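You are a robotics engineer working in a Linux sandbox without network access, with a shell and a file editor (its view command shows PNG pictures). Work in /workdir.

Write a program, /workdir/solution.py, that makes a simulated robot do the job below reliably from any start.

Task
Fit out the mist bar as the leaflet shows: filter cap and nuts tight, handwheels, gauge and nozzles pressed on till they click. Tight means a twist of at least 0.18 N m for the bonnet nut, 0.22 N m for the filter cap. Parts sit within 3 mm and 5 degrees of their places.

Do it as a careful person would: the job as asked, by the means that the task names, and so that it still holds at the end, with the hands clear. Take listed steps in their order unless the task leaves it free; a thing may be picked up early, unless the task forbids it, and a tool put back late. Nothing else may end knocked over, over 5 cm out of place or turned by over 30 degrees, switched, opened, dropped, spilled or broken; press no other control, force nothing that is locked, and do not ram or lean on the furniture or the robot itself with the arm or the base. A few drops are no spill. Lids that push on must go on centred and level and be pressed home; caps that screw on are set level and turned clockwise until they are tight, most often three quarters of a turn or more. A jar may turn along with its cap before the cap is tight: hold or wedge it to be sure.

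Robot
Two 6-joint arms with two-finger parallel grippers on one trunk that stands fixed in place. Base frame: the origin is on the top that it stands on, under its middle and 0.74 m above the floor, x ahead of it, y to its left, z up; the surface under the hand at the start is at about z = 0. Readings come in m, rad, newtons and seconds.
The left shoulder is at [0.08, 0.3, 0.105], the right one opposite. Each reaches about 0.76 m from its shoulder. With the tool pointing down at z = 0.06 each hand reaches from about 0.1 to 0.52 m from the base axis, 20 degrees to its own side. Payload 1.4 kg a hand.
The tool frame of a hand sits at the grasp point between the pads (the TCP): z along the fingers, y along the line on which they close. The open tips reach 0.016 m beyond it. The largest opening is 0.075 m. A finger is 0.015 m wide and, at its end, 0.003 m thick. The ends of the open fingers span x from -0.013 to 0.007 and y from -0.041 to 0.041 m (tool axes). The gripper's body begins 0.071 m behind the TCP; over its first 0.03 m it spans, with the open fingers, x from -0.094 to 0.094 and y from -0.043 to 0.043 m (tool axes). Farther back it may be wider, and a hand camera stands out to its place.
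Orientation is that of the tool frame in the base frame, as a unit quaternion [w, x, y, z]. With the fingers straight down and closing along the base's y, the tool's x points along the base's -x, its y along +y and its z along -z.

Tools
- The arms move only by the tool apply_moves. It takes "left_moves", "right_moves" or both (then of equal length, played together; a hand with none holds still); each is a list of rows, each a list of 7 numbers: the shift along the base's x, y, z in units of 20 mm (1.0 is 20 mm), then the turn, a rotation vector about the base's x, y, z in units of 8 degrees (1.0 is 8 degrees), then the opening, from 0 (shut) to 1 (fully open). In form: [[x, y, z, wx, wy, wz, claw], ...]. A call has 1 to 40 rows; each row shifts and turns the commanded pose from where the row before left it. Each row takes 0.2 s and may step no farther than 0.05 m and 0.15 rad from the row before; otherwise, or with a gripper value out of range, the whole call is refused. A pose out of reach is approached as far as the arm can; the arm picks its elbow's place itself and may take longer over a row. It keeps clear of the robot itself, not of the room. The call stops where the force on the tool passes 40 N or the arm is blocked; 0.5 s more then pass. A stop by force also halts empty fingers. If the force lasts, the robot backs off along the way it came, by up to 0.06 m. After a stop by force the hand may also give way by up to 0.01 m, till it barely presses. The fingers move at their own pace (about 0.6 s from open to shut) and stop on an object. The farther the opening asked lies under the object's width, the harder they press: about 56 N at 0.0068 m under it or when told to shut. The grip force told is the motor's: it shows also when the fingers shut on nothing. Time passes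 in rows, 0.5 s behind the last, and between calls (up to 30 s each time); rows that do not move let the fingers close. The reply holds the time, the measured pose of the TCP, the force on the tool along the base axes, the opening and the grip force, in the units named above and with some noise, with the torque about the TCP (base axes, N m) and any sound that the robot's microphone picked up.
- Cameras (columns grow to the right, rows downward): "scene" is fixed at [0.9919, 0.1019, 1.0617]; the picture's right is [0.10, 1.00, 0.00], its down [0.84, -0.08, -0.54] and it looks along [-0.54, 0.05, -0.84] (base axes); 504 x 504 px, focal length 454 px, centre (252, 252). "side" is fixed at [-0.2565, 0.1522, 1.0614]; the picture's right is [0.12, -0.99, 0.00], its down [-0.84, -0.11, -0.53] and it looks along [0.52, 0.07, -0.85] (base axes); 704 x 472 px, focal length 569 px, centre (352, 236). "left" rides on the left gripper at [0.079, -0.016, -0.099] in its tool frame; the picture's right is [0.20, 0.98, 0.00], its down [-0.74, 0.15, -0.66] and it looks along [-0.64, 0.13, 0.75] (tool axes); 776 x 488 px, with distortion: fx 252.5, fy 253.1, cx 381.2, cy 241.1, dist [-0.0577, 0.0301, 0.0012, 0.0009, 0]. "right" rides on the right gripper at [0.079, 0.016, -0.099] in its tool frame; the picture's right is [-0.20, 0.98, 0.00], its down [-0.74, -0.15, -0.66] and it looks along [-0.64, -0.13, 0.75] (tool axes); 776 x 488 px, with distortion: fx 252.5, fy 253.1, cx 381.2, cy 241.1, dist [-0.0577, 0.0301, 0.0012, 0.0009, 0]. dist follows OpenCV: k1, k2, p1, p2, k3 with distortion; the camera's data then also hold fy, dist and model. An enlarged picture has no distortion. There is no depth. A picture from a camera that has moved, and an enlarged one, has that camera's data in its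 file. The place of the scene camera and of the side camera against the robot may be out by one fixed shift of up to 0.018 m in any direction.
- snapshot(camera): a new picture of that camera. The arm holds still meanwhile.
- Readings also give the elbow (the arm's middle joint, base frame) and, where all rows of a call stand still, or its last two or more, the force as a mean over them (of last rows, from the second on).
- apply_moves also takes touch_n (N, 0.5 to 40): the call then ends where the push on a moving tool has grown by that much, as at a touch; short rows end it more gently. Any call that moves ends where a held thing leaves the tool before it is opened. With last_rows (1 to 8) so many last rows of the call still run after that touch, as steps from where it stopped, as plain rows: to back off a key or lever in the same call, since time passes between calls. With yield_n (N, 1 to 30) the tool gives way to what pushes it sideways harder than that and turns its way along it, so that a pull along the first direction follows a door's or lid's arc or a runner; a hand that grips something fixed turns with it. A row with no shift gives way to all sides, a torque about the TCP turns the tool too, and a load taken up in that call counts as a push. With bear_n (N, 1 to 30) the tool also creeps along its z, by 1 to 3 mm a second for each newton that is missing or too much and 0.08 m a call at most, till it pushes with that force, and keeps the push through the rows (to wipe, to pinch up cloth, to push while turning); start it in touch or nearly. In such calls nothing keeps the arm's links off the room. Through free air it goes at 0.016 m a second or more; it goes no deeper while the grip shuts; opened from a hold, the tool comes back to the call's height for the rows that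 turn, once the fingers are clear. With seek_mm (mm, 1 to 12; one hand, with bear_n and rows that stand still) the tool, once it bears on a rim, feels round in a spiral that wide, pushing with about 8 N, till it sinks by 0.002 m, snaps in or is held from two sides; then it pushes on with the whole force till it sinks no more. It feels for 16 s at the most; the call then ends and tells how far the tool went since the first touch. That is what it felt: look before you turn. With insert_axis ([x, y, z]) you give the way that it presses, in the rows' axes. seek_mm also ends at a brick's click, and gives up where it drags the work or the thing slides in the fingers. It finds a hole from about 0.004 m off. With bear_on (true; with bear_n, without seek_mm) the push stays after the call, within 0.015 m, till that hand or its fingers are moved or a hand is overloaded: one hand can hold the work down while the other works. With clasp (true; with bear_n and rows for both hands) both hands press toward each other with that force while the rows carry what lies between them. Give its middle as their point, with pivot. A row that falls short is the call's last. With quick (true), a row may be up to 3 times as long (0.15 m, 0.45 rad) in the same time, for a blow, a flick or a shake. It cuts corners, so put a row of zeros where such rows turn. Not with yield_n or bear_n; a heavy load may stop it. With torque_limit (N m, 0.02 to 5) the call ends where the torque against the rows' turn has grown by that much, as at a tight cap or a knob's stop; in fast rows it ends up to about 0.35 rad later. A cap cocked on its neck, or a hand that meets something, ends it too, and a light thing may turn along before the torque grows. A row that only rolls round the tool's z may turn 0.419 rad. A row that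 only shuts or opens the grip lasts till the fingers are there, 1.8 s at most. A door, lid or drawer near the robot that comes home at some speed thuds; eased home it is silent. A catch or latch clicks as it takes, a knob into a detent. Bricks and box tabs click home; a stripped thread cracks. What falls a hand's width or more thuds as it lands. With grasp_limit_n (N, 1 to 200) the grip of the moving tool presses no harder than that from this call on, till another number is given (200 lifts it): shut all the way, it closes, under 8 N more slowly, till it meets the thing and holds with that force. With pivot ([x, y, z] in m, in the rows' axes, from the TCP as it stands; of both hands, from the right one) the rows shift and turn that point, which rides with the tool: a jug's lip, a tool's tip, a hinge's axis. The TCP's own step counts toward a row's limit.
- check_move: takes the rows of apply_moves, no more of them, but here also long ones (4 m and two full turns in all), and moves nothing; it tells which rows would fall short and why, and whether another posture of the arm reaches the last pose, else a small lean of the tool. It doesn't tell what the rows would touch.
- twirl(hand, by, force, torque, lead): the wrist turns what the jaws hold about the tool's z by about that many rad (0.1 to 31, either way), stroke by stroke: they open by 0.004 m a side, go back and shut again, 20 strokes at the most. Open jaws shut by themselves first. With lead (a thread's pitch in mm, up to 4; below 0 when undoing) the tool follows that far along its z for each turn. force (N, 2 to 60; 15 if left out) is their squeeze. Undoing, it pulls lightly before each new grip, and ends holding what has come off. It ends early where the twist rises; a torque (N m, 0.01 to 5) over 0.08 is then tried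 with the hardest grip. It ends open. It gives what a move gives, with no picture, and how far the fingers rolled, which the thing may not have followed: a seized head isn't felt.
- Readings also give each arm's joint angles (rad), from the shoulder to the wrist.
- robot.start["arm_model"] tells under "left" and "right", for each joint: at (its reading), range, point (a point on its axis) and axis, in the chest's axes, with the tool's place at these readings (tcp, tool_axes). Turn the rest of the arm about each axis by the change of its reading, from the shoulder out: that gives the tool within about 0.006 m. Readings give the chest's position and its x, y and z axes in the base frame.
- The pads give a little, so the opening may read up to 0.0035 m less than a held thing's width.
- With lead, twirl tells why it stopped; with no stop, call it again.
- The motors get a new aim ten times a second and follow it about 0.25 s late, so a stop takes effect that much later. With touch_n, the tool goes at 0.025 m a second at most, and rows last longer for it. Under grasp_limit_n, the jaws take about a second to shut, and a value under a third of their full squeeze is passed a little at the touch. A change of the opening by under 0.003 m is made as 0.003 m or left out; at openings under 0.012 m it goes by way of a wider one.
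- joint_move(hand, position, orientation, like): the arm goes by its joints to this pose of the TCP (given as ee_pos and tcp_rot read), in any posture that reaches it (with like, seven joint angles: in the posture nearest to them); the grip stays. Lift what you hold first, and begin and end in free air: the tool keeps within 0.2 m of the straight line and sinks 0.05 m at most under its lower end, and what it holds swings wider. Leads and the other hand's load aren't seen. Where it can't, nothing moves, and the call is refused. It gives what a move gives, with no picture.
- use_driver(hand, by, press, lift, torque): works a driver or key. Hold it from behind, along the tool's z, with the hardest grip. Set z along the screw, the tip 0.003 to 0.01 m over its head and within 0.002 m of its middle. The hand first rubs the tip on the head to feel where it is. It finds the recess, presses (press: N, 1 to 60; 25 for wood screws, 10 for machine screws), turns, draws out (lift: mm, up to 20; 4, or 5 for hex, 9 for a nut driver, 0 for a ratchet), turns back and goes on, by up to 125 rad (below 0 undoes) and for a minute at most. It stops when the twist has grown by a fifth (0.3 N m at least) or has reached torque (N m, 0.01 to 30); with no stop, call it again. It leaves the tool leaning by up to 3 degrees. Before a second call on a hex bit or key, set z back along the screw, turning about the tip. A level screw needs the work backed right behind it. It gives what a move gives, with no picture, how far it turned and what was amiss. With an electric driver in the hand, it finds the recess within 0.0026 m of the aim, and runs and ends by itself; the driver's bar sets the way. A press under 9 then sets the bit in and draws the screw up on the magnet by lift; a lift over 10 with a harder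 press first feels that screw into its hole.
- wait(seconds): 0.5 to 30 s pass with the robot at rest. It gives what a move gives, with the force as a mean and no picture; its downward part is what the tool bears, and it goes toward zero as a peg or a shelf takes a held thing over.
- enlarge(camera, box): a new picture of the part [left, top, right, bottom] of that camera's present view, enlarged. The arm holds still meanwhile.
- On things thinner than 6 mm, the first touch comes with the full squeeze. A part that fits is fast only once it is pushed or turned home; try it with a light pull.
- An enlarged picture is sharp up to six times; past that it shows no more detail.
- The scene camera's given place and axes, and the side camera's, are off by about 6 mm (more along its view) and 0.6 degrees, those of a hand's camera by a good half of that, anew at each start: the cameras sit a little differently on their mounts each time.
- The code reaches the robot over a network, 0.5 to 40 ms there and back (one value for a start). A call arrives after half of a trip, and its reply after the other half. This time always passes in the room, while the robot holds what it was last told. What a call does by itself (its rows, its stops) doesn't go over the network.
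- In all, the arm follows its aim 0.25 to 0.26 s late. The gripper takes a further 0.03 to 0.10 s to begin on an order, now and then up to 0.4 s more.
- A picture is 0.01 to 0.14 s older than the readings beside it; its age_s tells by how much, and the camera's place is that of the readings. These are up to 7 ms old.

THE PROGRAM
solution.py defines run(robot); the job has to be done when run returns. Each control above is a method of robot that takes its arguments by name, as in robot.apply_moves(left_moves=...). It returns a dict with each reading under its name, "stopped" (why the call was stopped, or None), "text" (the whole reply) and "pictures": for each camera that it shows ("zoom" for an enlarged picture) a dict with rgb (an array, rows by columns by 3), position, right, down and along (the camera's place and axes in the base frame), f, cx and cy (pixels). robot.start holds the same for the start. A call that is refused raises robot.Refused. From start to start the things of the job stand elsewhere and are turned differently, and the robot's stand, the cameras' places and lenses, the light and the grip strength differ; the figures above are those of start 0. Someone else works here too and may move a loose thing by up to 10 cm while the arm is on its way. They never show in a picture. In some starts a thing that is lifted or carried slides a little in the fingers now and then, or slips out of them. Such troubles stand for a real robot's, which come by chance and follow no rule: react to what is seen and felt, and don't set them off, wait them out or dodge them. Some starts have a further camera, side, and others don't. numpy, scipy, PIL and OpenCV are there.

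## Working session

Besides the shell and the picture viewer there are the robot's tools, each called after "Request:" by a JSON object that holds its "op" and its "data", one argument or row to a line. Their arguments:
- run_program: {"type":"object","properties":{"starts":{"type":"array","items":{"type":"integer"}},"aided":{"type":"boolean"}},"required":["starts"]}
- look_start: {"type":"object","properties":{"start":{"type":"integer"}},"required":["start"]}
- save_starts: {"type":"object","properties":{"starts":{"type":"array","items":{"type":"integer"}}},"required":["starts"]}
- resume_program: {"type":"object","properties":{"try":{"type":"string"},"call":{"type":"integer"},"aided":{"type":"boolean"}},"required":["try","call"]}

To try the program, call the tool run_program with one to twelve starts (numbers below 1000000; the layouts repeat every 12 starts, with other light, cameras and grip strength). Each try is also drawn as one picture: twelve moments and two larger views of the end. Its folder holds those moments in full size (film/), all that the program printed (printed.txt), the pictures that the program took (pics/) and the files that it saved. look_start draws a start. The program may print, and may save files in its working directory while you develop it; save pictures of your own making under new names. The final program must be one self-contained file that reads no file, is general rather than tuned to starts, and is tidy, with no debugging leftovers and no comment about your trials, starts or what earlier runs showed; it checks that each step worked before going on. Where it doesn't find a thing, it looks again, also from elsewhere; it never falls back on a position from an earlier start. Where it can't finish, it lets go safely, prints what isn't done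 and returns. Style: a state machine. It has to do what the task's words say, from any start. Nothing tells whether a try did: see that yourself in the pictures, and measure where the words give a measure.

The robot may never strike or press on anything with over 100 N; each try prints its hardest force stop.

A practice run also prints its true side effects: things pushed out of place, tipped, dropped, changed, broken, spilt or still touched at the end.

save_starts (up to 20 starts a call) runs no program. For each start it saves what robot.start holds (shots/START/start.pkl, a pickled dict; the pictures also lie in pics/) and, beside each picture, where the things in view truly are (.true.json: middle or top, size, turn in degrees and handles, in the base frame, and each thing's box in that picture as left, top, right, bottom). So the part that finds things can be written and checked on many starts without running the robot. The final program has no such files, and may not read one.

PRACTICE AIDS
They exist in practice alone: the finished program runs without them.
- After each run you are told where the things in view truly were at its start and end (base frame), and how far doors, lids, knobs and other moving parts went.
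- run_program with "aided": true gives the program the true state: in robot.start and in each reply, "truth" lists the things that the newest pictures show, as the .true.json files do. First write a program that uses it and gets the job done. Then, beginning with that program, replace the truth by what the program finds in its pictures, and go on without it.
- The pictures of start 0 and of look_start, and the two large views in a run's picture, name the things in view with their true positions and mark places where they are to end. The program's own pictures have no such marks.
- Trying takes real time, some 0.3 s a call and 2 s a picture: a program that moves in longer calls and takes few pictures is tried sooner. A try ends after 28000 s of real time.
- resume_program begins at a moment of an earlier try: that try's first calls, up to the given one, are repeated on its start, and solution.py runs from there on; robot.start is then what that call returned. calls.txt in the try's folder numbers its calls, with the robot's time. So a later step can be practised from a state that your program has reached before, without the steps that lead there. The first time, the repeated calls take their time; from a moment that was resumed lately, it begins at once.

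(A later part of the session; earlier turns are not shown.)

```bash
cd /workdir && cat src/g_arm.py src/e_kin.py
```

```text
# ---------------------------------------------------------------- arms

VERBOSE = False  #D
OPEN = 0.075
FAST, SLOW = 0.04, 0.01
STIFFNESS = np.array([80.0, 80, 80, 10, 10, 10])
FRICTION, FRICTION_PER_LOAD = np.array([8, 5, 9, 10, 12, 11]) * MM, np.array([2, 2, 1.5, 7, 7, 7]) * MM
FLEX = np.array([1.1, 1.0, 3.0, 5.0]) * MM
PLAY = np.array([3.5, 1, 0.4, 1, 1, 1.6]) * MM


class Calibration:
    """A Kalman filter for the place of the bar, and for each arm's joint offsets, camera mount and give under load."""

    def __init__(self):
        self.state = np.r_[np.zeros(3), np.zeros(12), FLEX, np.zeros(12), FLEX]
        self.loosen()

    def loosen(self):
        arm = [0.01, 0.012, 0.02, 0.03, 0.03, 0.06] + [0.004] * 3 + [0.006] * 3 + [0.0004, 0.0005, 0.003, 0.003]
        self.doubt = np.diag(np.r_[0.02, 0.02, 0.06, arm, arm] ** 2)

    @staticmethod
    def span(side):
        return np.arange(16) + (3 if side == "left" else 19)

    def bar(self, state=None):
        x, y, yaw = (self.state if state is None else state)[:3]
        return frame(rot_z(yaw), (x, y, 0))

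    def slopes(self, pose_of):
        """How a pose, given as a function of the state, changes with it."""
        pose = pose_of(self.state)
        return np.array([step_between(pose, pose_of(self.state + step)) for step in np.eye(len(self.state)) * 1e-6]).T / 1e-6

    def learn(self, view, solids, seen, others, noise, guess=None):
        """Fits solids to a view; `seen` gives their pose as a function of the state. Returns the fit if it is sound."""
        pose, slopes = seen(self.state), self.slopes(seen)
        doubt = slopes @ self.doubt @ slopes.T + noise
        reach = np.clip(2.5 * math.sqrt(np.linalg.eigvalsh(doubt[:3, :3])[-1]), 2 * MM, 0.014)
        fit = Fit(view, Body(solids, pose), others, doubt, reach, guess(pose, reach) if guess else None)
        if fit.match < 0.45 or fit.points < 30:
            return None
        softening = np.linalg.inv(np.eye(6) + fit.knowledge @ noise)
        self.doubt = np.linalg.inv(np.linalg.inv(self.doubt) + slopes.T @ softening @ fit.knowledge @ slopes)
        self.doubt = (self.doubt + self.doubt.T) / 2
        self.state = self.state + self.doubt @ slopes.T @ softening @ fit.evidence
        return fit


class Arm:
    """One arm. Poses and joint angles are the true ones as far as the calibration knows them; the aim that is
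    sent to the motors leads them by each joint's sag, friction and play."""

    def __init__(self, robot, side, calibration):
        self.robot, self.side, self.calibration = robot, side, calibration
        self.lens = robot.start["pictures"][side]
        self.read, self.play = None, np.zeros(6)
        self.sag, self.stickiness, self.push, self.lead = np.zeros(6), np.ones(6), np.zeros(6), np.zeros(6)
        self.take(robot.start)
        self.aim, self.opening, self.adrift, self.heard = self.read.copy(), OPEN, False, ""
        self.mount = inverse(tool_pose(side, self.read)) @ picture_pose(self.lens)
        self.held = None

    def take(self, reply):
        """Keeps the readings of a reply."""
        side, sign = self.side, -SIDES[self.side]
        q = reply[side + "_joint angles"]
        rough = np.array([sign * q[0], q[1], q[3], q[4], sign * (q[5] - math.pi / 2), sign * q[6]])
        slopes = jacobian(side, rough)[:3]
        read = rough + slopes.T @ np.linalg.solve(slopes @ slopes.T + 0.12 ** 2 * np.eye(3), reply[side + "_ee_pos"] - tool_pose(side, rough)[:3, 3])
        if self.read is not None:
            self.play = np.clip(self.play - (read - self.read), -PLAY, PLAY)
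        self.read, self.gap = read, reply[side + "_finger_gap"]
        self.wrench = np.r_[reply[side + "_contact_force"], reply[side + "_torque"]]
        self.reply = reply

    def bias(self, torques, state=None):
        """How far the joints are beyond their readings when they bear these torques."""
        own = (self.calibration.state if state is None else state)[self.calibration.span(self.side)]
        return own[:6] + np.r_[0, own[12:], 0] * torques

    def true(self, reading, state=None):
        return reading + self.bias(gravity(self.side, reading), state)

    def load(self, joints, push):
        """The joint torques that make a push: a force, and its moment about the base's origin."""
        return jacobian(self.side, joints).T @ np.r_[push[:3], push[3:] - np.cross(tool_pose(self.side, joints)[:3, 3], push[:3])]

    @property
    def joints(self):
        return self.read + self.play + self.bias(gravity(self.side, self.read) - self.load(self.read, self.push))

    @property
    def pose(self):
        return tool_pose(self.side, self.joints)

    def camera_in_tool(self, state=None):
        state = self.calibration.state if state is None else state
        return stepped(self.mount, state[self.calibration.span(self.side)[6:12]])

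    def camera(self, reading, state=None):
        return tool_pose(self.side, self.true(reading, state)) @ self.camera_in_tool(state)

    def rows_to(self, aims):
        rows, last = [], self.aim
        for aim in aims:
            span = step_between(*tool_pose(self.side, np.array([last, aim])))
            count = 1 + int(max(norm(span[:3]) / 0.042, norm(span[3:]) / 0.13, np.abs(aim - last).max() / 0.2))
            poses = tool_pose(self.side, np.linspace(last, aim, count + 1))
            rows += [np.r_[step_between(a, b) / np.repeat([0.02, 8 * DEG], 3), self.opening / OPEN].tolist()
                     for a, b in zip(poses, poses[1:])]
            last = aim
        return rows

    def anchor(self):
        """After a call that was cut short the motors' aim is unknown: sets it to where the arm is."""
        if self.adrift:
            self.aim, self.adrift = self.read.copy(), False
            pose = tool_pose(self.side, self.aim)
            turn = np.roll(Rotation.from_matrix(pose[:3, :3]).as_quat(), 1)
            try:
                self.take(self.robot.joint_move(hand=self.side, position=pose[:3, 3].tolist(), orientation=turn.tolist(),
                                                like=self.reply[self.side + "_joint angles"]))
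            except self.robot.Refused:
                self.adrift = True

    def send(self, aims, opening=None, **options):
        """Plays aims (joint angles as read) as rows. Tells whether all of them were played."""
        self.anchor()
        self.opening = self.opening if opening is None else float(np.clip(opening, 0, OPEN))
        rows, self.aim = self.rows_to(aims), aims[-1]
        for first in range(0, len(rows), 40):
            reply = self.robot.apply_moves(**{self.side + "_moves": rows[first:first + 40]}, **options)
            self.take(reply)
            self.heard += " ".join(line for line in reply["text"].splitlines() if "heard" in line)
            if reply["stopped"] or "out of reach" in reply["text"]:
                note('cut short:', reply['stopped'], [l for l in reply['text'].splitlines() if 'reach' in l])  #D
                self.aim, self.adrift, self.push = self.read.copy(), True, np.zeros(6)
                return False
        return True

    def reaches(self, path):
        """Asks the robot whether it would follow a path of joint angles without meeting itself."""
        self.anchor()
        rows = self.rows_to([joints - self.bias(gravity(self.side, joints)) for joints in path])
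        return "every row is in reach" in self.robot.check_move(**{self.side + "_moves": rows[:40]})["text"]

    def follow(self, *legs, rest=2, free=True, push=(0,) * 6, **options):
        """Goes along legs, each a path of joint angles and its pace in metres a row, while its push (a force, and
        its moment about the base's origin) changes to the one given. In free air it learns the joints' friction."""
        self.anchor()
        goals, push = [self.joints], np.array(push, float)
        for path, pace in legs:
            goals += list(eased(self.side, np.r_[goals[-1:], np.atleast_2d(path)], pace))
        ramp = 1 + int(norm(push[:3] - self.push[:3]) / 3)
        goals += goals[-1:] * max(ramp + 1 - len(goals), 0)
        aims, last, turned, way, slack = [], goals[0], goals[0], np.zeros(6), -self.play
        for row, goal in enumerate(goals[1:], 1):
            moved = np.abs(goal - last) > 1.5 * MM
            turned = np.where(moved & (np.sign(goal - last) != way), last, turned)
            way, last = np.where(moved, np.sign(goal - last), way), np.where(moved, goal, last)
            slack = np.where(way == 0, slack, way * PLAY)
            load = self.load(goal, self.push + (push - self.push) * min(row / ramp, 1))
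            borne = gravity(self.side, goal) - load
            friction = self.friction(borne)
            self.lead = way * friction
            aims.append(np.clip(goal - self.bias(borne) + self.sag + slack + self.lead + load / STIFFNESS, LOWEST - 0.07, HIGHEST + 0.07))
        self.push = push
        played = self.send(aims + aims[-1:] * rest + [aims[-1] - self.lead], **options)
        short = (goals[-1] - self.joints) * (np.abs(goals[-1] - turned) > 12 * MM) * np.abs(way)
        note('   short', short * 1e3, 'way', way.astype(int), 'free' if free else '') if VERBOSE else 0  #D
        if played and free and goals[-1][2] > 1.1:
            short = np.clip(short, -8 * MM, 8 * MM)
            self.sag = np.clip(self.sag + 0.15 * short, -0.01, 0.01)
            self.stickiness = np.clip(self.stickiness * (1 + 0.15 * way * short / friction), 0.5, 1.8)
        return played

    def exerted(self):
        """The force and the torque (about the TCP) that the joints' springs put on the tool."""
        return np.linalg.lstsq(jacobian(self.side, self.joints).T, STIFFNESS * (self.aim - self.read - self.sag), rcond=1e-3)[0]

    def dip(self, point, depth):
        """Lowers a point of the tool by the shoulder joint alone, step by step till it is there or stands on something.
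        The other joints stick and keep it on its way."""
        self.anchor()
        level, slope, shoulder_only = carry(self.pose, point)[2] - depth, -self.slopes(point)[2, 1], np.eye(6)[1]
        friction = self.friction(gravity(self.side, self.read))[1]
        self.push = np.zeros(6)
        aim = self.read + self.sag + 0.7 * friction * shoulder_only
        for _ in range(14):
            above = carry(self.pose, point)[2] - level
            if above < 0.6 * MM or (aim - self.read - self.sag)[1] > 1.25 * friction + 3 * MM / slope:
                break
            aim = aim + np.clip(0.85 * above, 1.2 * MM, 5 * MM) / slope * shoulder_only
            if not self.send([aim] * 2):
                break
        note('   dip', depth * 1e3, 'left', above * 1e3, 'calls', _, 'lead', (aim - self.read - self.sag)[1] / friction)  #D
        self.send([self.read + self.sag])

    def friction(self, torques):
        """By how much the aim has to lead each joint to move it while it bears these torques."""
        return (FRICTION + FRICTION_PER_LOAD * np.abs(torques)) * self.stickiness

    def slopes(self, point):
        """How a point of the tool moves with each joint."""
        slopes = jacobian(self.side, self.joints)
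        return slopes[:3] + np.cross(slopes[3:].T, self.pose[:3, :3] @ point).T

    def line_to(self, pose, start=None):
        """The joint angles along a straight line to a pose of the tool."""
        start = self.pose if start is None else start
        span = step_between(start, pose)
        count = 1 + int(max(norm(span[:3]) / 0.004, norm(span[3:]) / 0.04))
        return solve_joints(self.side, np.array([stepped(start, span * (i + 1) / count) for i in range(count)]))[0]

    def go(self, pose, pace=0.015, **options):
        return self.follow((self.line_to(pose), pace), **options)

    def unswung(self, pose, point):
        """A pose, leaned a little about a point of the tool where that spares a move of the base joint, which has much play."""
        swing, wrist, pivot = self.joints[0], carry(pose, -TCP), carry(pose, point)
        sideways = np.array([-math.sin(swing), math.cos(swing), 0])
        axis = np.cross(wrist - pivot, sideways)
        lean = -axis * ((wrist - shoulder(self.side)) @ sideways) / (axis @ axis)
        return frame(rot_vec(lean), pivot) @ shifted(pose, -pivot) if norm(lean) < 1.3 * DEG else pose

    def nudge(self, point, goal, within):
        """Turns the wrist, which moves more finely than the arm, till a dip would take a point of the tool to a goal."""
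        misses = [np.inf] * 2
        for _ in range(6):
            slopes, miss = self.slopes(point), goal - carry(self.pose, point)
            turn = np.linalg.solve(slopes[:, [1, 3, 4]].T @ slopes[:, [1, 3, 4]] + 0.01 ** 2 * np.eye(3), slopes[:, [1, 3, 4]].T @ miss)[1:]
            misses.append(norm((miss - slopes[:, 1] * miss[2] / slopes[2, 1])[:2]))
            if misses[-1] < within or misses[-1] > 0.9 * misses[-3] > 2 * within:
                break
            if not self.follow((self.joints + np.r_[0, 0, 0, np.clip(turn, -0.03, 0.03), 0], FAST)):
                break
        return misses[-1] < within

    def grip(self, opening, **options):
        """Works the fingers while the arm stands still."""
        self.anchor()
        self.send([self.aim] * 3, opening, **options)

    def look(self, points=None, margin=0.01, closest=6):
        """A picture from the hand, enlarged on some points (`closest` times at most) if any are given."""
        height, width = self.lens["rgb"].shape[:2]
        reading = self.read + self.play
        pose = self.camera(reading)
        low, high = np.zeros(2), np.array([width, height], float)
        if points is not None:
            local = carry(inverse(pose), np.atleast_2d(points))
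            depth = np.maximum(local[:, 2:], 0.03)
            slope = np.clip(local[:, :2] / depth, -1.5, 1.5)
            square = (slope ** 2).sum(1, keepdims=True)
            k1, k2 = self.lens["dist"][:2]
            pixels = slope * (1 + k1 * square + k2 * square ** 2) * self.lens["f"] + [self.lens["cx"], self.lens["cy"]]
            rim = margin / depth * self.lens["f"]
            first, last = (pixels - rim).min(0), (pixels + rim).max(0)
            half = high / 2 * np.clip(((last - first) / high).max(), 1 / closest, 1)
            middle = np.clip((first + last) / 2, half, high - half)
            low, high = np.maximum(middle - half, 0), np.minimum(middle + half, high)
        reply = self.robot.enlarge(camera=self.side, box=[*map(float, low), *map(float, high)])
        view = View(reply["pictures"]["zoom"], pose)
        view.arm, view.reading, view.gap, view.zoom = self, reading, self.gap, width / (high - low)[0]
        return view


def pushing(point, force):
    """A downward push at a point."""
    return -force * np.r_[UP, np.cross(point, UP)]


def eased(side, path, pace):
    """The rows that lead along a path of joint angles, beginning and ending gently."""
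    travel = np.linalg.norm(np.diff(tool_pose(side, path)[:, :3, 3], axis=0), axis=1)
    along = np.r_[0, np.cumsum(np.maximum(travel, 0.3 * np.linalg.norm(np.diff(path, axis=0), axis=1)) + 1e-9)]
    count = math.ceil(along[-1] / pace) + 2 * (along[-1] > pace)
    steps = np.minimum(np.minimum(np.arange(count) + 1, count - np.arange(count)), 3)
    return np.array([np.interp(np.cumsum(steps) / steps.sum() * along[-1], along, angles) for angles in path.T]).T


def picture_pose(picture):
    axes = np.c_[picture["right"], picture["down"], picture["along"]]
    return frame(Rotation.from_matrix(axes).as_matrix(), picture["position"])


# ---------------------------------------------------------------- the arm's build

SIDES = {"left": 1.0, "right": -1.0}
LINKS = np.array([[0.06, 0.3, 0.105], [0.02, 0, 0], [0, 0, 0.264], [-0.06, 0, 0.245], [0, 0, 0.0741], [0, 0, 0]])
AXES = (2, 1, 1, 1, 0, 2)
TCP = np.array([0.044, 0, 0.1661])
MASSES = (None, (1.47, (0, 0, 0.13)), (0.98, (-0.05, 0, 0.12)), (0.47, (0, 0, 0.05)), (0.4, (0, 0, 0)), (0.8, (0.009, 0, 0.066)))
LOWEST = np.array([-2.55, -1.5, 0.42, -1.49, -1.49, -2.0])
HIGHEST = np.array([2.55, 2.0, 3.0, 1.49, 1.49, 2.0])


def turns(axis, angles):
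    """Rotations about one of the three axes, for an array of angles."""
    angles = np.asarray(angles, float)
    rot = np.zeros(angles.shape + (3, 3))
    i, j = (axis + 1) % 3, (axis + 2) % 3
    rot[..., axis, axis] = 1
    rot[..., i, i] = rot[..., j, j] = np.cos(angles)
    rot[..., j, i] = np.sin(angles)
    rot[..., i, j] = -rot[..., j, i]
    return rot


def frames(rots, ats):
    poses = np.zeros(np.broadcast_shapes(np.shape(rots)[:-2], np.shape(ats)[:-1]) + (4, 4))
    poses[..., :3, :3], poses[..., :3, 3], poses[..., 3, 3] = rots, ats, 1
    return poses


def shoulder(side):
    return LINKS[0] * [1, SIDES[side], 1]


def link_poses(side, joints):
    """The poses of the six links and of the tool, for one set of joint angles or many."""
    poses = [frames(turns(2, joints[..., 0]), shoulder(side))]
    for i in range(1, 6):
        poses.append(poses[-1] @ frames(turns(AXES[i], joints[..., i]), LINKS[i]))
    return poses + [poses[-1] @ frame(None, TCP)]


def tool_pose(side, joints):
    return link_poses(side, joints)[-1]


def jacobian(side, joints):
    poses = link_poses(side, joints)
    axes = np.array([pose[:3, axis] for pose, axis in zip(poses, AXES)])
    return np.c_[np.cross(axes, [poses[-1][:3, 3] - pose[:3, 3] for pose in poses[:6]]), axes].T


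def gravity(side, joints):
    """The torque that the arm's own weight puts on each joint."""
    poses, torques, weight, moment = link_poses(side, joints), np.zeros(6), 0.0, np.zeros(3)
    for i in range(5, 0, -1):
        weight, moment = weight + 9.81 * MASSES[i][0], moment + 9.81 * MASSES[i][0] * carry(poses[i], MASSES[i][1])
        torques[i] = np.cross(UP, moment - weight * poses[i][:3, 3]) @ poses[i][:3, AXES[i]]
    return torques


def solve_joints(side, poses):
    """The joint angles for tool poses, and how far inside the joints' ranges they are (below 0: out of reach)."""
    rot = poses[..., :3, :3]
    wrist = poses[..., :3, 3] - rot @ TCP - shoulder(side)
    swing = np.arctan2(wrist[..., 1], wrist[..., 0])
    rest = turns(2, -swing) @ rot
    pitch = np.arctan2(rest[..., 0, 2], rest[..., 2, 2]) % (2 * math.pi)
    out = np.hypot(wrist[..., 0], wrist[..., 1]) - LINKS[1, 0] - LINKS[4, 2] * np.sin(pitch)
    up = wrist[..., 2] - LINKS[4, 2] * np.cos(pitch)
    upper, fore = LINKS[2, 2], norm(LINKS[3])
    cosine = (out * out + up * up - upper ** 2 - fore ** 2) / (2 * upper * fore)
    bend = np.arccos(np.clip(cosine, -1, 1))
    lift = np.arctan2(out, up) - np.arctan2(fore * np.sin(bend), upper + fore * np.cos(bend))
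    elbow = bend + math.atan2(-LINKS[3, 0], LINKS[3, 2])
    joints = np.stack([swing, lift, elbow, pitch - lift - elbow, np.arcsin(np.clip(-rest[..., 1, 2], -1, 1)),
                       np.arctan2(rest[..., 1, 0], rest[..., 1, 1])], -1)
    return joints, np.minimum(joints - LOWEST, HIGHEST - joints).min(-1) - np.maximum(np.abs(cosine) - 1, 0)
```

```bash
cd /workdir && cat src/j_grasp.py src/i_plan.py src/f_room.py
```

```text
# ---------------------------------------------------------------- grasps

PAD = np.array([(6.5, 15.5), (-6.5, 15.5), (-29.6, -12.6), (6.5, -12.6)]) * MM
CORNER, TIP = np.array([6.5, 0, 15.5]) * MM, np.array([0, 0, 15.5]) * MM
SPINS = np.arange(36) * 10 * DEG
RISE = 0.035
RING_WALL, RING_MIDDLE, RING_OPENING = 4.6 * MM, 25.4 * MM, 8 * MM


class Grasps:
    """The ways to hold a kind: its pose in the tool, the width and the point at which it is pinched, the tool's
    tilt against its axis, and a cost."""

    def __init__(self, kind):
        found = self.by_wall() if kind is RING else self.by_side(kind)
        self.in_tool, self.width, self.pinch, self.tilt, self.cost = map(np.array, zip(*found))

    @staticmethod
    def by_wall():
        """The ring keeps round when its wall is pinched between the corners of the pads."""
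        for tilt, side in itertools.product(np.r_[0:30:10, 30:76:3] * DEG, (1, -1)):
            rot = rot_y(math.pi + tilt)
            centre = CORNER + [0, side * RING_MIDDLE, 0] - rot @ [max(0.012 * (tilt - 45 * DEG), -6.5 * MM), 0, 0.5 * MM]
            yield frame(rot, centre), RING_WALL, (0, -side * RING_MIDDLE, 3 * MM), tilt, min((tilt / DEG - 45) ** 2 / 100, 6)

    @staticmethod
    def by_side(kind):
        """Grasps across a round stretch; they cost more as the touch gets shorter."""
        own, edges = obstacles_of(Body(kind.solids, np.eye(4))), np.roll(PAD, -1, 0) - PAD
        for radius, low, high in kind.holds:
            wider = [drum for drum in own if drum.half[0] > radius + 1.5 * MM]
            heights = np.linspace(low + 2 * MM, high, 3 + int((high - low) / 0.012))
            for tilt, height, depth in itertools.product(np.arange(-180, 180, 7.5) * DEG, heights, (0.008, 0.011, 0.0125)):
                in_tool = frame(rot_y(math.pi + tilt), (0, 0, depth)) @ frame(None, (0, 0, -height))
                lines = carry(in_tool, [[(x, 0, z) for z in np.arange(low + 0.25 * MM, high, 0.5 * MM)] for x in (-2 * MM, 0, 2 * MM)])
                inward = (lines[..., None, 2] - PAD[:, 1]) * edges[:, 0] - (lines[..., None, 0] - PAD[:, 0]) * edges[:, 1]
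                touch = (inward > 0).all(-1).sum(1).min() * 0.5 * MM
                hand = placed(inverse(in_tool), hand_balls("left", 2 * radius))
                if touch >= min(7 * MM, 0.7 * (high - low)) and clearance(hand, wider) > 2 * MM < clearance(hand[2 * len(FINGER_BALLS):], own):
                    yield in_tool, 2 * radius, height * UP, tilt, 3 * (1 - min(touch / min(0.018, high - low), 1)) + 0.4 * (depth > 0.01) + 1.5 * (depth > 0.012)

    def only(self, in_tool):
        """The one grasp that the hand has on a part."""
        twin = copy.copy(self)
        twin.in_tool, twin.pinch, twin.tilt = in_tool[None], np.zeros((1, 3)), np.zeros(1)
        return twin

    def tools(self, skew):
        """The tool's pose against the part for each grasp and spin. With a skew the fingers come at a slant, and
        turn the part into line as they close."""
        pinch = frames(np.eye(3), self.pinch)
        slants = frames(turns(0, np.where(self.pinch[:, 1] > 0, -skew, skew)), np.zeros(3))
        return frames(turns(2, SPINS), np.zeros(3)) @ (pinch @ slants @ np.linalg.inv(self.in_tool @ pinch))[:, None]


grasps_of = functools.cache(Grasps)


def shortfall(value, least, enough):
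    """A cost of 0 for a value that is enough, rising to 1 at the least, and endless below that."""
    return np.where(value < least, np.inf, (np.maximum(enough - value, 0) / (enough - least)) ** 2)


def levelled(pose):
    """The same pose of a turned part, spun so that its y is level."""
    across = np.cross(UP, pose[:3, 2]) if abs(pose[2, 2]) < 0.95 else np.cross(pose[:3, 2], [1, 0, 0])
    return frame(np.c_[np.cross(unit(across), pose[:3, 2]), unit(across), pose[:3, 2]], pose[:3, 3])


def tool_costs(room, tools, opening, rise, wanted=True, touching=False, closing=0.0):
    """What it costs to bring the hand straight down to each of some poses: endless where it can't be done.
    Where the fingertips are meant to touch, only the rest of the hand has to be clear. A fingertip may stand
    on the table if it lifts off as the fingers close by so much."""
    costs, hand = np.full(tools.shape[:-2], np.inf), hand_balls(room.side, opening)
    index = np.nonzero((tools[..., 2, 2] < -0.1) & wanted)
    (low, inside), (high, above) = (solve_joints(room.side, frame(None, UP * by) @ tools[index]) for by in (0, rise))
    cost = 3 * shortfall(np.minimum(inside, above + 0.01), 0.03, 0.15)
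    live = np.flatnonzero(np.isfinite(cost))
    tips = hand[:, 2] > -0.008
    heights = tools[index][live, 2, :3] @ hand[:, :3].T + tools[index][live, 2, 3:] - hand[:, 3]
    lowest = heights[:, tips].min(1) + touching
    cost[live] += 3 * (lowest < 0) + 1.5 * shortfall(lowest + np.abs(tools[index][live, 2, 1]) * np.broadcast_to(closing, costs.shape)[index][live] / 2, 0, 3 * MM)
    cost[live] += 2 * shortfall(heights[:, ~tips].min(1), 2.5 * MM, 8 * MM)
    for joints in (low, high):
        live = np.flatnonzero(np.isfinite(cost))
        if len(live) and not touching:
            cost[live] += 4 * shortfall(clearance(placed(tool_pose(room.side, joints[live]), hand[tips]), room.things, 6 * MM), 0.5 * MM, 6 * MM)
        live = np.flatnonzero(np.isfinite(cost))
        if len(live):
            cost[live] += 4 * shortfall(clearance(arm_balls(room.side, joints[live], hand[~tips]), room.things, 0.012), 2.5 * MM, 0.012)
    live = np.flatnonzero(np.isfinite(cost))
    if len(live):
        cost[live] += 4 * shortfall(room.from_robot(low[live], hand[::3]), 0, 0.03)
    costs[index] = cost
    return costs


class Station:
    """A pose of a part at which an arm takes it or lets it go, and the cost of each grasp and spin there."""

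    def __init__(self, room, kind, pose, spare, rise=RISE, wanted=None, skew=0.0):
        self.arm, self.grasps, self.pose, self.skew = room.arm, grasps_of(kind), levelled(pose), skew
        if room.arm.held:
            self.grasps = self.grasps.only(room.arm.held.in_tool)
        self.opening, self.rise = RING_OPENING if kind is RING else min(2 * kind.radius + spare, OPEN), rise
        self.tools = self.pose @ self.grasps.tools(skew)
        self.closing = (self.opening - self.grasps.width[:len(self.tools), None]) * (abs(pose[2, 2]) < 0.7 and not room.arm.held)
        self.costs = tool_costs(room, self.tools, self.opening, rise, True if wanted is None else wanted[:, None], kind is RING, self.closing)
        self.costs += 6 * self.tools[..., 2, 1] ** 2

    @property
    def best(self):
        return self.costs.min(1)

    def tool(self, grasp):
        return self.tools[grasp, np.argmin(self.costs[grasp])]

    def allows(self, scene, thing, tool):
        """Tells whether the hand still has room to come down to a pose by a thing."""
        return np.isfinite(tool_costs(Room(scene, self.arm, [thing]), tool[None], self.opening, self.rise, touching=thing.kind is RING)[0])


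def sight_costs(room, tools, seat):
    """What it costs that the hand's camera sees the post of a seat from low down, past the held part or past other things."""
    post = carry(room.scene.bar @ seat.pose, (min(seat.entry, 0.06) - 5 * MM - seat.home) * UP)
    way = (tools @ room.arm.camera_in_tool())[..., :3, 3] - post
    out = np.linalg.norm(way[..., :2], axis=-1)
    points = post + way[..., None, :] * np.minimum(np.arange(0.036, 0.12, 0.008) / out[..., None], 1)[..., None]
    hidden = 0.5 - clearance(np.concatenate([points, np.zeros(points.shape[:-1] + (1,))], -1), room.things, 6 * MM) / 0.012
    slope = np.interp(np.arctan2(way[..., 2], out) / DEG, (20, 45, 66, 78), (4, 0, 0, 8))
    return 4 * np.clip(hidden, 0, 1) + slope * (seat.kind is not RING)


def seat_station(room, seat, wanted=None):
    """The station at a seat. There the tool should stand steeply, see well, and for a thread have room to turn clockwise."""
    lowest = seat.entry + 2 * MM if seat.kind is RING else seat.home
    pose = shifted(room.scene.bar @ seat.pose, (lowest - seat.home) * UP)
    station = Station(room, seat.kind, pose, 0.012 if seat.fixing == "screw" else 0.008, seat.over - lowest + 0.012, wanted)
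    station.costs += 2.5 * station.grasps.tilt[:, None] ** 2
    if seat.fixing == "screw":
        ahead = np.cumprod([np.roll(station.costs < 9, step, 1) for step in range(13)], 0)
        station.costs = station.costs + 5 * shortfall((ahead.sum(0) - 1) * SPINS[1], 25 * DEG, 120 * DEG)
    live = np.isfinite(station.costs)
    if live.any():
        station.costs[live] += sight_costs(room, frame(None, (seat.entry + 5 * MM - lowest) * UP) @ station.tools[live], seat)
    return station


class Move:
    """A part, and the grasp with which one arm takes it from one station to another (a seat, or a place on the table)."""

    def __init__(self, thing, pick, put, seat=None):
        self.thing, self.arm, self.pick, self.put, self.seat = thing, pick.arm, pick, put, seat
        costs = pick.best + put.best + pick.grasps.cost
        for arm, tool in thing.failures:
            costs += 3 * (arm is self.arm) * np.exp(-np.linalg.norm(pick.tools[np.arange(len(costs)), pick.costs.argmin(1), :3, :3] - tool[:3, :3], axis=(1, 2)) ** 2 / 0.3)
        self.grasp = np.argmin(costs)
        self.cost = costs[self.grasp] + 3 * (thing.sightings == 0)


def pick_station(scene, arm, thing):
    """The station at which a part lies. The fingers open less widely where they are short of room, and come at a
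    slant where the arm can't reach otherwise."""
    room, kind = Room(scene, arm, [thing]), thing.kind
    options = [Station(room, kind, thing.pose, 0.013)]
    if (options[0].best < 1).mean() < 0.2 and kind is not RING:
        options.append(Station(room, kind, thing.pose, 0.006))
        options[-1].costs += 2
    if min(option.best.min() for option in options) > 7 and kind is not RING and 0.45 < norm(thing.middle - shoulder(arm.side)) < 0.82:
        for skew, sign in itertools.product((12, 24, 36, 48, 60) if kind.height > 3 * kind.radius else (12,), (DEG, -DEG)):
            options.append(Station(Room(scene, arm), kind, thing.pose, 0.016 + skew * 0.7 * MM, skew=skew * sign))
            options[-1].costs += 3 + skew / 12
    return min(options, key=lambda station: -np.exp(-station.best / 2).sum())


def free_places(scene, thing, rests, chance, count):
    """Poses in which a part could be laid on a clear, well seen bit of the table, the handiest first."""
    cells = carry(scene.bar, CELLS[scene.unseen < 0.3]) * [1, 1, 0]
    room = Room(scene, scene.arms[0], [thing])
    space = clearance(np.c_[cells + [0, 0, 0.015], np.zeros(len(cells))][:, None], room.things + room.robot + room.foot, 0.1) - thing.kind.reach
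    out = np.array([np.linalg.norm(cells[:, :2] - shoulder(side)[:2], axis=1) for side in SIDES])
    handy = (space > 0.02) & (np.abs(out - 0.39).min(0) < 0.13) & (out.min(0) > 0.2) & (cells[:, 0] > 0.12)
    costs = 3 * shortfall(space, 0, 0.06) + 3 * np.linalg.norm(cells - thing.middle, axis=1) + chance.uniform(0, 1.5, len(cells))
    for index in itertools.islice(itertools.cycle(np.flatnonzero(handy)[np.argsort(costs[handy])][:count]), count):
        rest = rests[chance.integers(len(rests))]
        yield frame(rot_z(chance.uniform(-math.pi, math.pi)), cells[index]) @ frame(None, -carry(rest, thing.kind.middle) * [1, 1, 0]) @ rest, costs[index] / 2


def handy_rests(thing):
    """The ways in which a part is laid down on its way: upright, as it usually rests or, to turn it over, on its side."""
    rests = thing.kind.rests
    return [rest for rest in rests if rest[2, 2] > 0.9 or rest is rests[0] or rest[2, 2] > -0.5 > thing.pose[2, 2]]


def plan_move(scene, seat, chance):
    """The best move that brings a part to a seat, or to a place from which that can be done."""
    on_it = [thing for thing in scene.all_of(seat.kind) if norm((thing.middle - (scene.bar @ seat.pose)[:3, 3])[:2]) < 0.03]
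    puts = [seat_station(Room(scene, arm, on_it), seat) for arm in scene.arms]
    puts = [put for put in puts if np.isfinite(put.best).any()]
    picks = [(thing, pick_station(scene, arm, thing)) for thing in on_it or scene.all_of(seat.kind) for arm in scene.arms]
    picks = sorted(((thing, pick) for thing, pick in picks if np.isfinite(pick.best).any()), key=lambda pair: pair[1].best.min())
    moves = [Move(thing, pick, put, seat) for thing, pick in picks for put in puts if put.arm is pick.arm and not pick.skew]
    for thing, pick in picks[:2]:
        for pose, cost in free_places(scene, thing, handy_rests(thing), chance, 40):
            if min((move.cost for move in moves), default=np.inf) < 11:
                break
            move = Move(thing, pick, Station(Room(scene, pick.arm, [thing]), thing.kind, pose, 0.01, wanted=np.isfinite(pick.best)))
            if np.isfinite(move.cost):
                laid = Thing(thing.kind, pose, 1)
                onward = [Move(laid, Station(Room(scene, put.arm, [thing]), thing.kind, pose, 0.013, wanted=np.isfinite(put.best)), put)
                          for put in puts]
                righting = thing.pose[2, 2] < -0.5 < pose[2, 2]
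                move.cost += cost + 3 + min([later.cost for later in onward] + [30 if righting else np.inf])
                moves.append(move)
    best = min(moves, key=lambda move: move.cost, default=None)
    return best if best and np.isfinite(best.cost) else None


# ---------------------------------------------------------------- routes

PARKED = np.array([0, -0.72, 1.85, 1.44, 0, 0])


class Room:
    """What one arm has to keep clear of."""

    def __init__(self, scene, arm, leave_out=()):
        self.scene, self.arm, self.side = scene, arm, arm.side
        other = scene.other(arm)
        links = link_poses(other.side, other.joints)
        robot = [Body(STAND, np.eye(4)), Body(ARM_FOOT, frame(None, shoulder(other.side) * [1, 1, 0])),
                 Body(PALM + WRIST + fingers(OPEN), links[-1])] + [Body(solids, links[i]) for i, solids in LIMBS]
        self.robot = [obstacle for body in robot for obstacle in obstacles_of(body, 3 * MM)]
        self.foot = obstacles_of(Body(ARM_FOOT, frame(None, shoulder(arm.side) * [1, 1, 0])), 3 * MM)
        bar = scene.bar
        self.things = obstacles_of(Body(BAR, bar)) + obstacles_of(Body(HOSE + WALL, bar), 3 * MM)
        for thing in scene.fitted:
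            self.things += [] if thing in leave_out else obstacles_of(Body(thing.solids, bar @ thing.pose))
        for thing in scene.loose:
            self.things += [] if thing in leave_out else obstacles_of(thing, 0.6 * thing.blur + 2 * MM * (thing.kind is LEAFLET))
        if not scene.all_of(LEAFLET):
            self.things += obstacles_of(Body(LEAFLET.solids, bar @ at_mm(40, 150)), 0.04) + obstacles_of(Body(LEAFLET.solids, bar @ at_mm(40, 220)), 0.06)

    def from_robot(self, joints, tool_balls):
        """The clearance between the hand and the rest of the robot."""
        links = link_poses(self.side, joints)
        hand = placed(links[-1], tool_balls)
        local = (hand[..., :3] - links[1][..., None, :3, 3]) @ links[1][..., :3, :3]
        local[..., 2] -= np.clip(local[..., 2], 0, 0.26)
        own = (np.linalg.norm(local, axis=-1) - hand[..., 3] - 0.05).min(-1)
        return np.minimum(own, np.minimum(clearance(hand, self.foot, 0.05), clearance(arm_balls(self.side, joints, tool_balls), self.robot, 0.05)))

    def clear(self, joints, tool_balls):
        """The clearance of each set of joint angles from things, and its height over the table."""
        balls = arm_balls(self.side, joints, tool_balls)
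        return (np.minimum(clearance(balls, self.things), self.from_robot(joints, tool_balls)),
                height_over_table(balls[..., :len(tool_balls), :]) - self.scene.floor)

    def tool_balls(self):
        arm = self.arm
        balls = hand_balls(self.side, max(arm.gap, arm.opening))
        return np.r_[balls, placed(arm.held.in_tool, part_balls(arm.held.kind))] if arm.held else balls

    def route(self, start, goal):
        """Joint angles to pass on a free way between two sets of them, or None."""
        balls, chance = self.tool_balls(), np.random.default_rng(0)
        ends = np.array([start, goal])
        spare, places = np.minimum(*self.clear(ends, balls)), tool_pose(self.side, ends)[:, :3, 3]

        def free(a, b):
            joints = np.linspace(a, b, 2 + int(np.abs(b - a) @ [40, 40, 35, 20, 15, 10]))
            away = np.linalg.norm(tool_pose(self.side, joints)[:, None, :3, 3] - places, axis=-1)
            needed = np.minimum((spare - 1.5 * MM + 0.15 * away).min(1), 0.022)
            return (np.minimum(joints - LOWEST, HIGHEST - joints) > -0.03).all() and (np.minimum(*self.clear(joints, balls)) > needed).all()

        if free(start, goal):
            return [goal]
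        exits = [[], []]
        for attempt in range(70):
            for end, found, others in zip(ends, exits, exits[::-1]):
                via = end - [0, 0.12 * (attempt + 1), 0, 0, 0, 0] if attempt < 4 else (
                    end + (PARKED * [0, 1, 1, 1, 1, 1] + end * [1, 0, 0, 0, 0, 0] - end) * chance.uniform(0, 0.9)
                    + chance.normal(size=6) * [0.2, 0.15, 0.3, 0.2, 0.2, 0.3] - [0, 0.1, 0.15, 0, 0, 0])
                via = np.clip(via, LOWEST + 0.03, HIGHEST - 0.03)
                if free(end, via):
                    found.append(via)
                    for across in [ends[int(found is exits[0])]] + others[-3:]:
                        if free(via, across):
                            path = [via, across] if found is exits[0] else [across, via]
                            return [q for q in path if q is not start and norm(q - start) > 1e-9 and norm(q - goal) > 1e-9] + [goal]
        return None

    def travel(self, goal, before=(), after=(), **options):
        """Takes the arm to joint angles by a free way, between other legs. Tells whether it got there."""
        arm = self.arm
        start = np.atleast_2d(before[-1][0])[-1] if before else arm.joints
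        vias = self.route(start, goal)
        if vias is None:
            return False
        legs = [*before, *((via, FAST) for via in vias), *after]
        corners = np.array([arm.joints] + [np.atleast_2d(path)[-1] for path, _ in legs])
        dense = np.concatenate([np.linspace(a, b, 9)[1:] for a, b in zip(corners, corners[1:])])
        if self.from_robot(dense, self.tool_balls()).min() < 0.04 and not arm.reaches(dense):
            return False
        return arm.follow(*legs, **options)

    def outlooks(self, chance, count=400):
        """Postures, high and clear of everything, from which the hand may look at the table."""
        joints = chance.uniform([-1.7, -0.6, 0.6, 0.6, -0.7, -1.9], [1.7, 1.0, 2.3, 1.45, 0.7, 1.9], (count, 6))
        joints = joints[tool_pose(self.side, joints)[:, 2, 2] < -0.45]
        beside, height = self.clear(joints, self.tool_balls())
        return joints[(beside > 0.028) & (height > 0.025) & (height + self.scene.floor > 0.1)]

    def camera_view(self, joints):
        return View(self.arm.lens, tool_pose(self.side, joints) @ self.arm.camera_in_tool())


# ---------------------------------------------------------------- clearance

def balls_along(start, end, radius, last=None):
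    """Balls (middle and radius, from mm) that fill a rod or a cone."""
    last = radius if last is None else last
    count = 1 + math.ceil(norm(np.subtract(end, start)) / max(0.55 * (radius + last), 3.5))
    return np.linspace([*start, radius], [*end, last], count) * MM


FINGER_BALLS = np.concatenate([
    balls_along((6.5, 1.5, 14.5), (6.5, 2.5, -5), 1.6, 2.6), balls_along((0, 1.5, 14.5), (-3, 2.5, -5), 1.6, 2.6),
    balls_along((-6.5, 1.5, 14.5), (-23, 2.5, -5), 1.6, 2.6), balls_along((5, 4, -10), (4, 6, -25), 4, 6),
    balls_along((-25, 4, -10), (-36, 6, -25), 4, 6), balls_along((-10, 4, -10), (-16, 6, -25), 4, 6),
    balls_along((2, 9, -35), (0, 15, -54), 9, 14), balls_along((-44, 8, -36), (-88, 8, -60), 8, 7),
    balls_along((-25, 15, -52), (-60, 15, -56), 14, 12), balls_along((6, 27, -60), (-88, 22, -61), 6)])
PALM_BALLS = np.concatenate([
    *(balls_along((x, -34, -80), (x, 34, -80), 14) for x in (-6, -32, -58, -81)),
    balls_along((-44, 0, -105), (-44, 0, -150), 31), balls_along((-80, 0, -100), (-80, 0, -106), 17)])
CAMERA_BALLS = np.concatenate([balls_along((-5, 4, -119), (72, 15, -112), 7), [[0.086, 0.017, -0.108, 0.016]]])
ARM_BALLS = ((1, balls_along((0, 0, 60), (0, 0, 264), 42)), (2, balls_along((-55, 0, 30), (-60, 0, 245), 36)),
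             (3, balls_along((0, 0, 0), (0, 0, 74), 40)))


def hand_balls(side, gap):
    finger = FINGER_BALLS + [0, gap / 2, 0, 0]
    return np.r_[finger, finger * [1, -1, 1, 1], PALM_BALLS, CAMERA_BALLS * [1, -SIDES[side], 1, 1]]


def part_balls(kind):
    """Balls that roughly fill a part."""
    balls = []
    for radius, low, high in kind.solids[0].drums:
        size = np.clip((high - low) / 2, 3 * MM, radius)
        turn = np.arange(10) * math.pi / 5 if radius - size > 1.5 * MM else np.zeros(1)
        for z in np.linspace(min(low + size, (low + high) / 2), max(high - size, (low + high) / 2), math.ceil((high - low) / size / 1.5)):
            out = (radius - size) * (len(turn) > 1)
            balls += [(out * math.cos(a), out * math.sin(a), z, radius - out) for a in turn]
    return np.array(balls)


def placed(poses, balls):
    """Balls carried to each of the poses."""
    middles = balls[:, :3] @ np.swapaxes(poses[..., :3, :3], -1, -2) + poses[..., None, :3, 3]
    return np.concatenate([middles, np.broadcast_to(balls[:, 3:], middles.shape[:-1] + (1,))], -1)


def arm_balls(side, joints, tool_balls):
    poses = link_poses(side, joints)
    return np.concatenate([placed(poses[-1], tool_balls)] + [placed(poses[i], balls) for i, balls in ARM_BALLS], -2)


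class Obstacle:
    """A box (three half sizes) or a drum about its z (radius and half height), with a margin for doubt."""

    def __init__(self, pose, half, margin=0.0):
        self.pose, self.half, self.margin = pose, np.array(half, float), margin
        self.extent = np.abs(pose[:3, :3]) @ self.half[[0, -2, -1]] + margin

    def distance(self, points):
        local = (points - self.pose[:3, 3]) @ self.pose[:3, :3]
        if len(self.half) == 2:
            local = np.c_[np.hypot(local[:, 0], local[:, 1]), local[:, 2]]
        over = np.abs(local) - self.half
        return np.linalg.norm(np.maximum(over, 0), axis=1) + np.minimum(over.max(1), 0) - self.margin


def obstacles_of(body, margin=0.0):
    found = []
    for solid in body.solids:
        pose = body.pose @ solid.pose
        if isinstance(solid, Hull):
            found.append(Obstacle(pose @ frame(None, solid.middle), np.ptp(solid.corners, axis=0) / 2, margin))
        else:
            found += [Obstacle(pose @ frame(None, (0, 0, (low + high) / 2)), (radius, (high - low) / 2), margin)
                      for radius, low, high in solid.drums]
    return found


def clearance(balls, obstacles, most=0.03):
    """The least distance between each set of balls and the obstacles, up to `most`."""
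    flat = balls.reshape(-1, 4)
    least = np.full(len(flat), most)
    low, high = (flat[:, :3] - flat[:, 3:] - most).T.copy(), (flat[:, :3] + flat[:, 3:] + most).T.copy()
    lowest, highest = low.min(1), high.max(1)
    for obstacle in obstacles:
        a, b = obstacle.pose[:3, 3] - obstacle.extent, obstacle.pose[:3, 3] + obstacle.extent
        if (b < lowest).any() or (a > highest).any():
            continue
        near = np.flatnonzero((low[0] < b[0]) & (high[0] > a[0]) & (low[1] < b[1]) & (high[1] > a[1]) & (low[2] < b[2]))
        if len(near):
            least[near] = np.minimum(least[near], obstacle.distance(flat[near, :3]) - flat[near, 3])
    return least.reshape(balls.shape[:-1]).min(-1)


def height_over_table(balls):
    return (balls[..., 2] - balls[..., 3]).min(-1)
```

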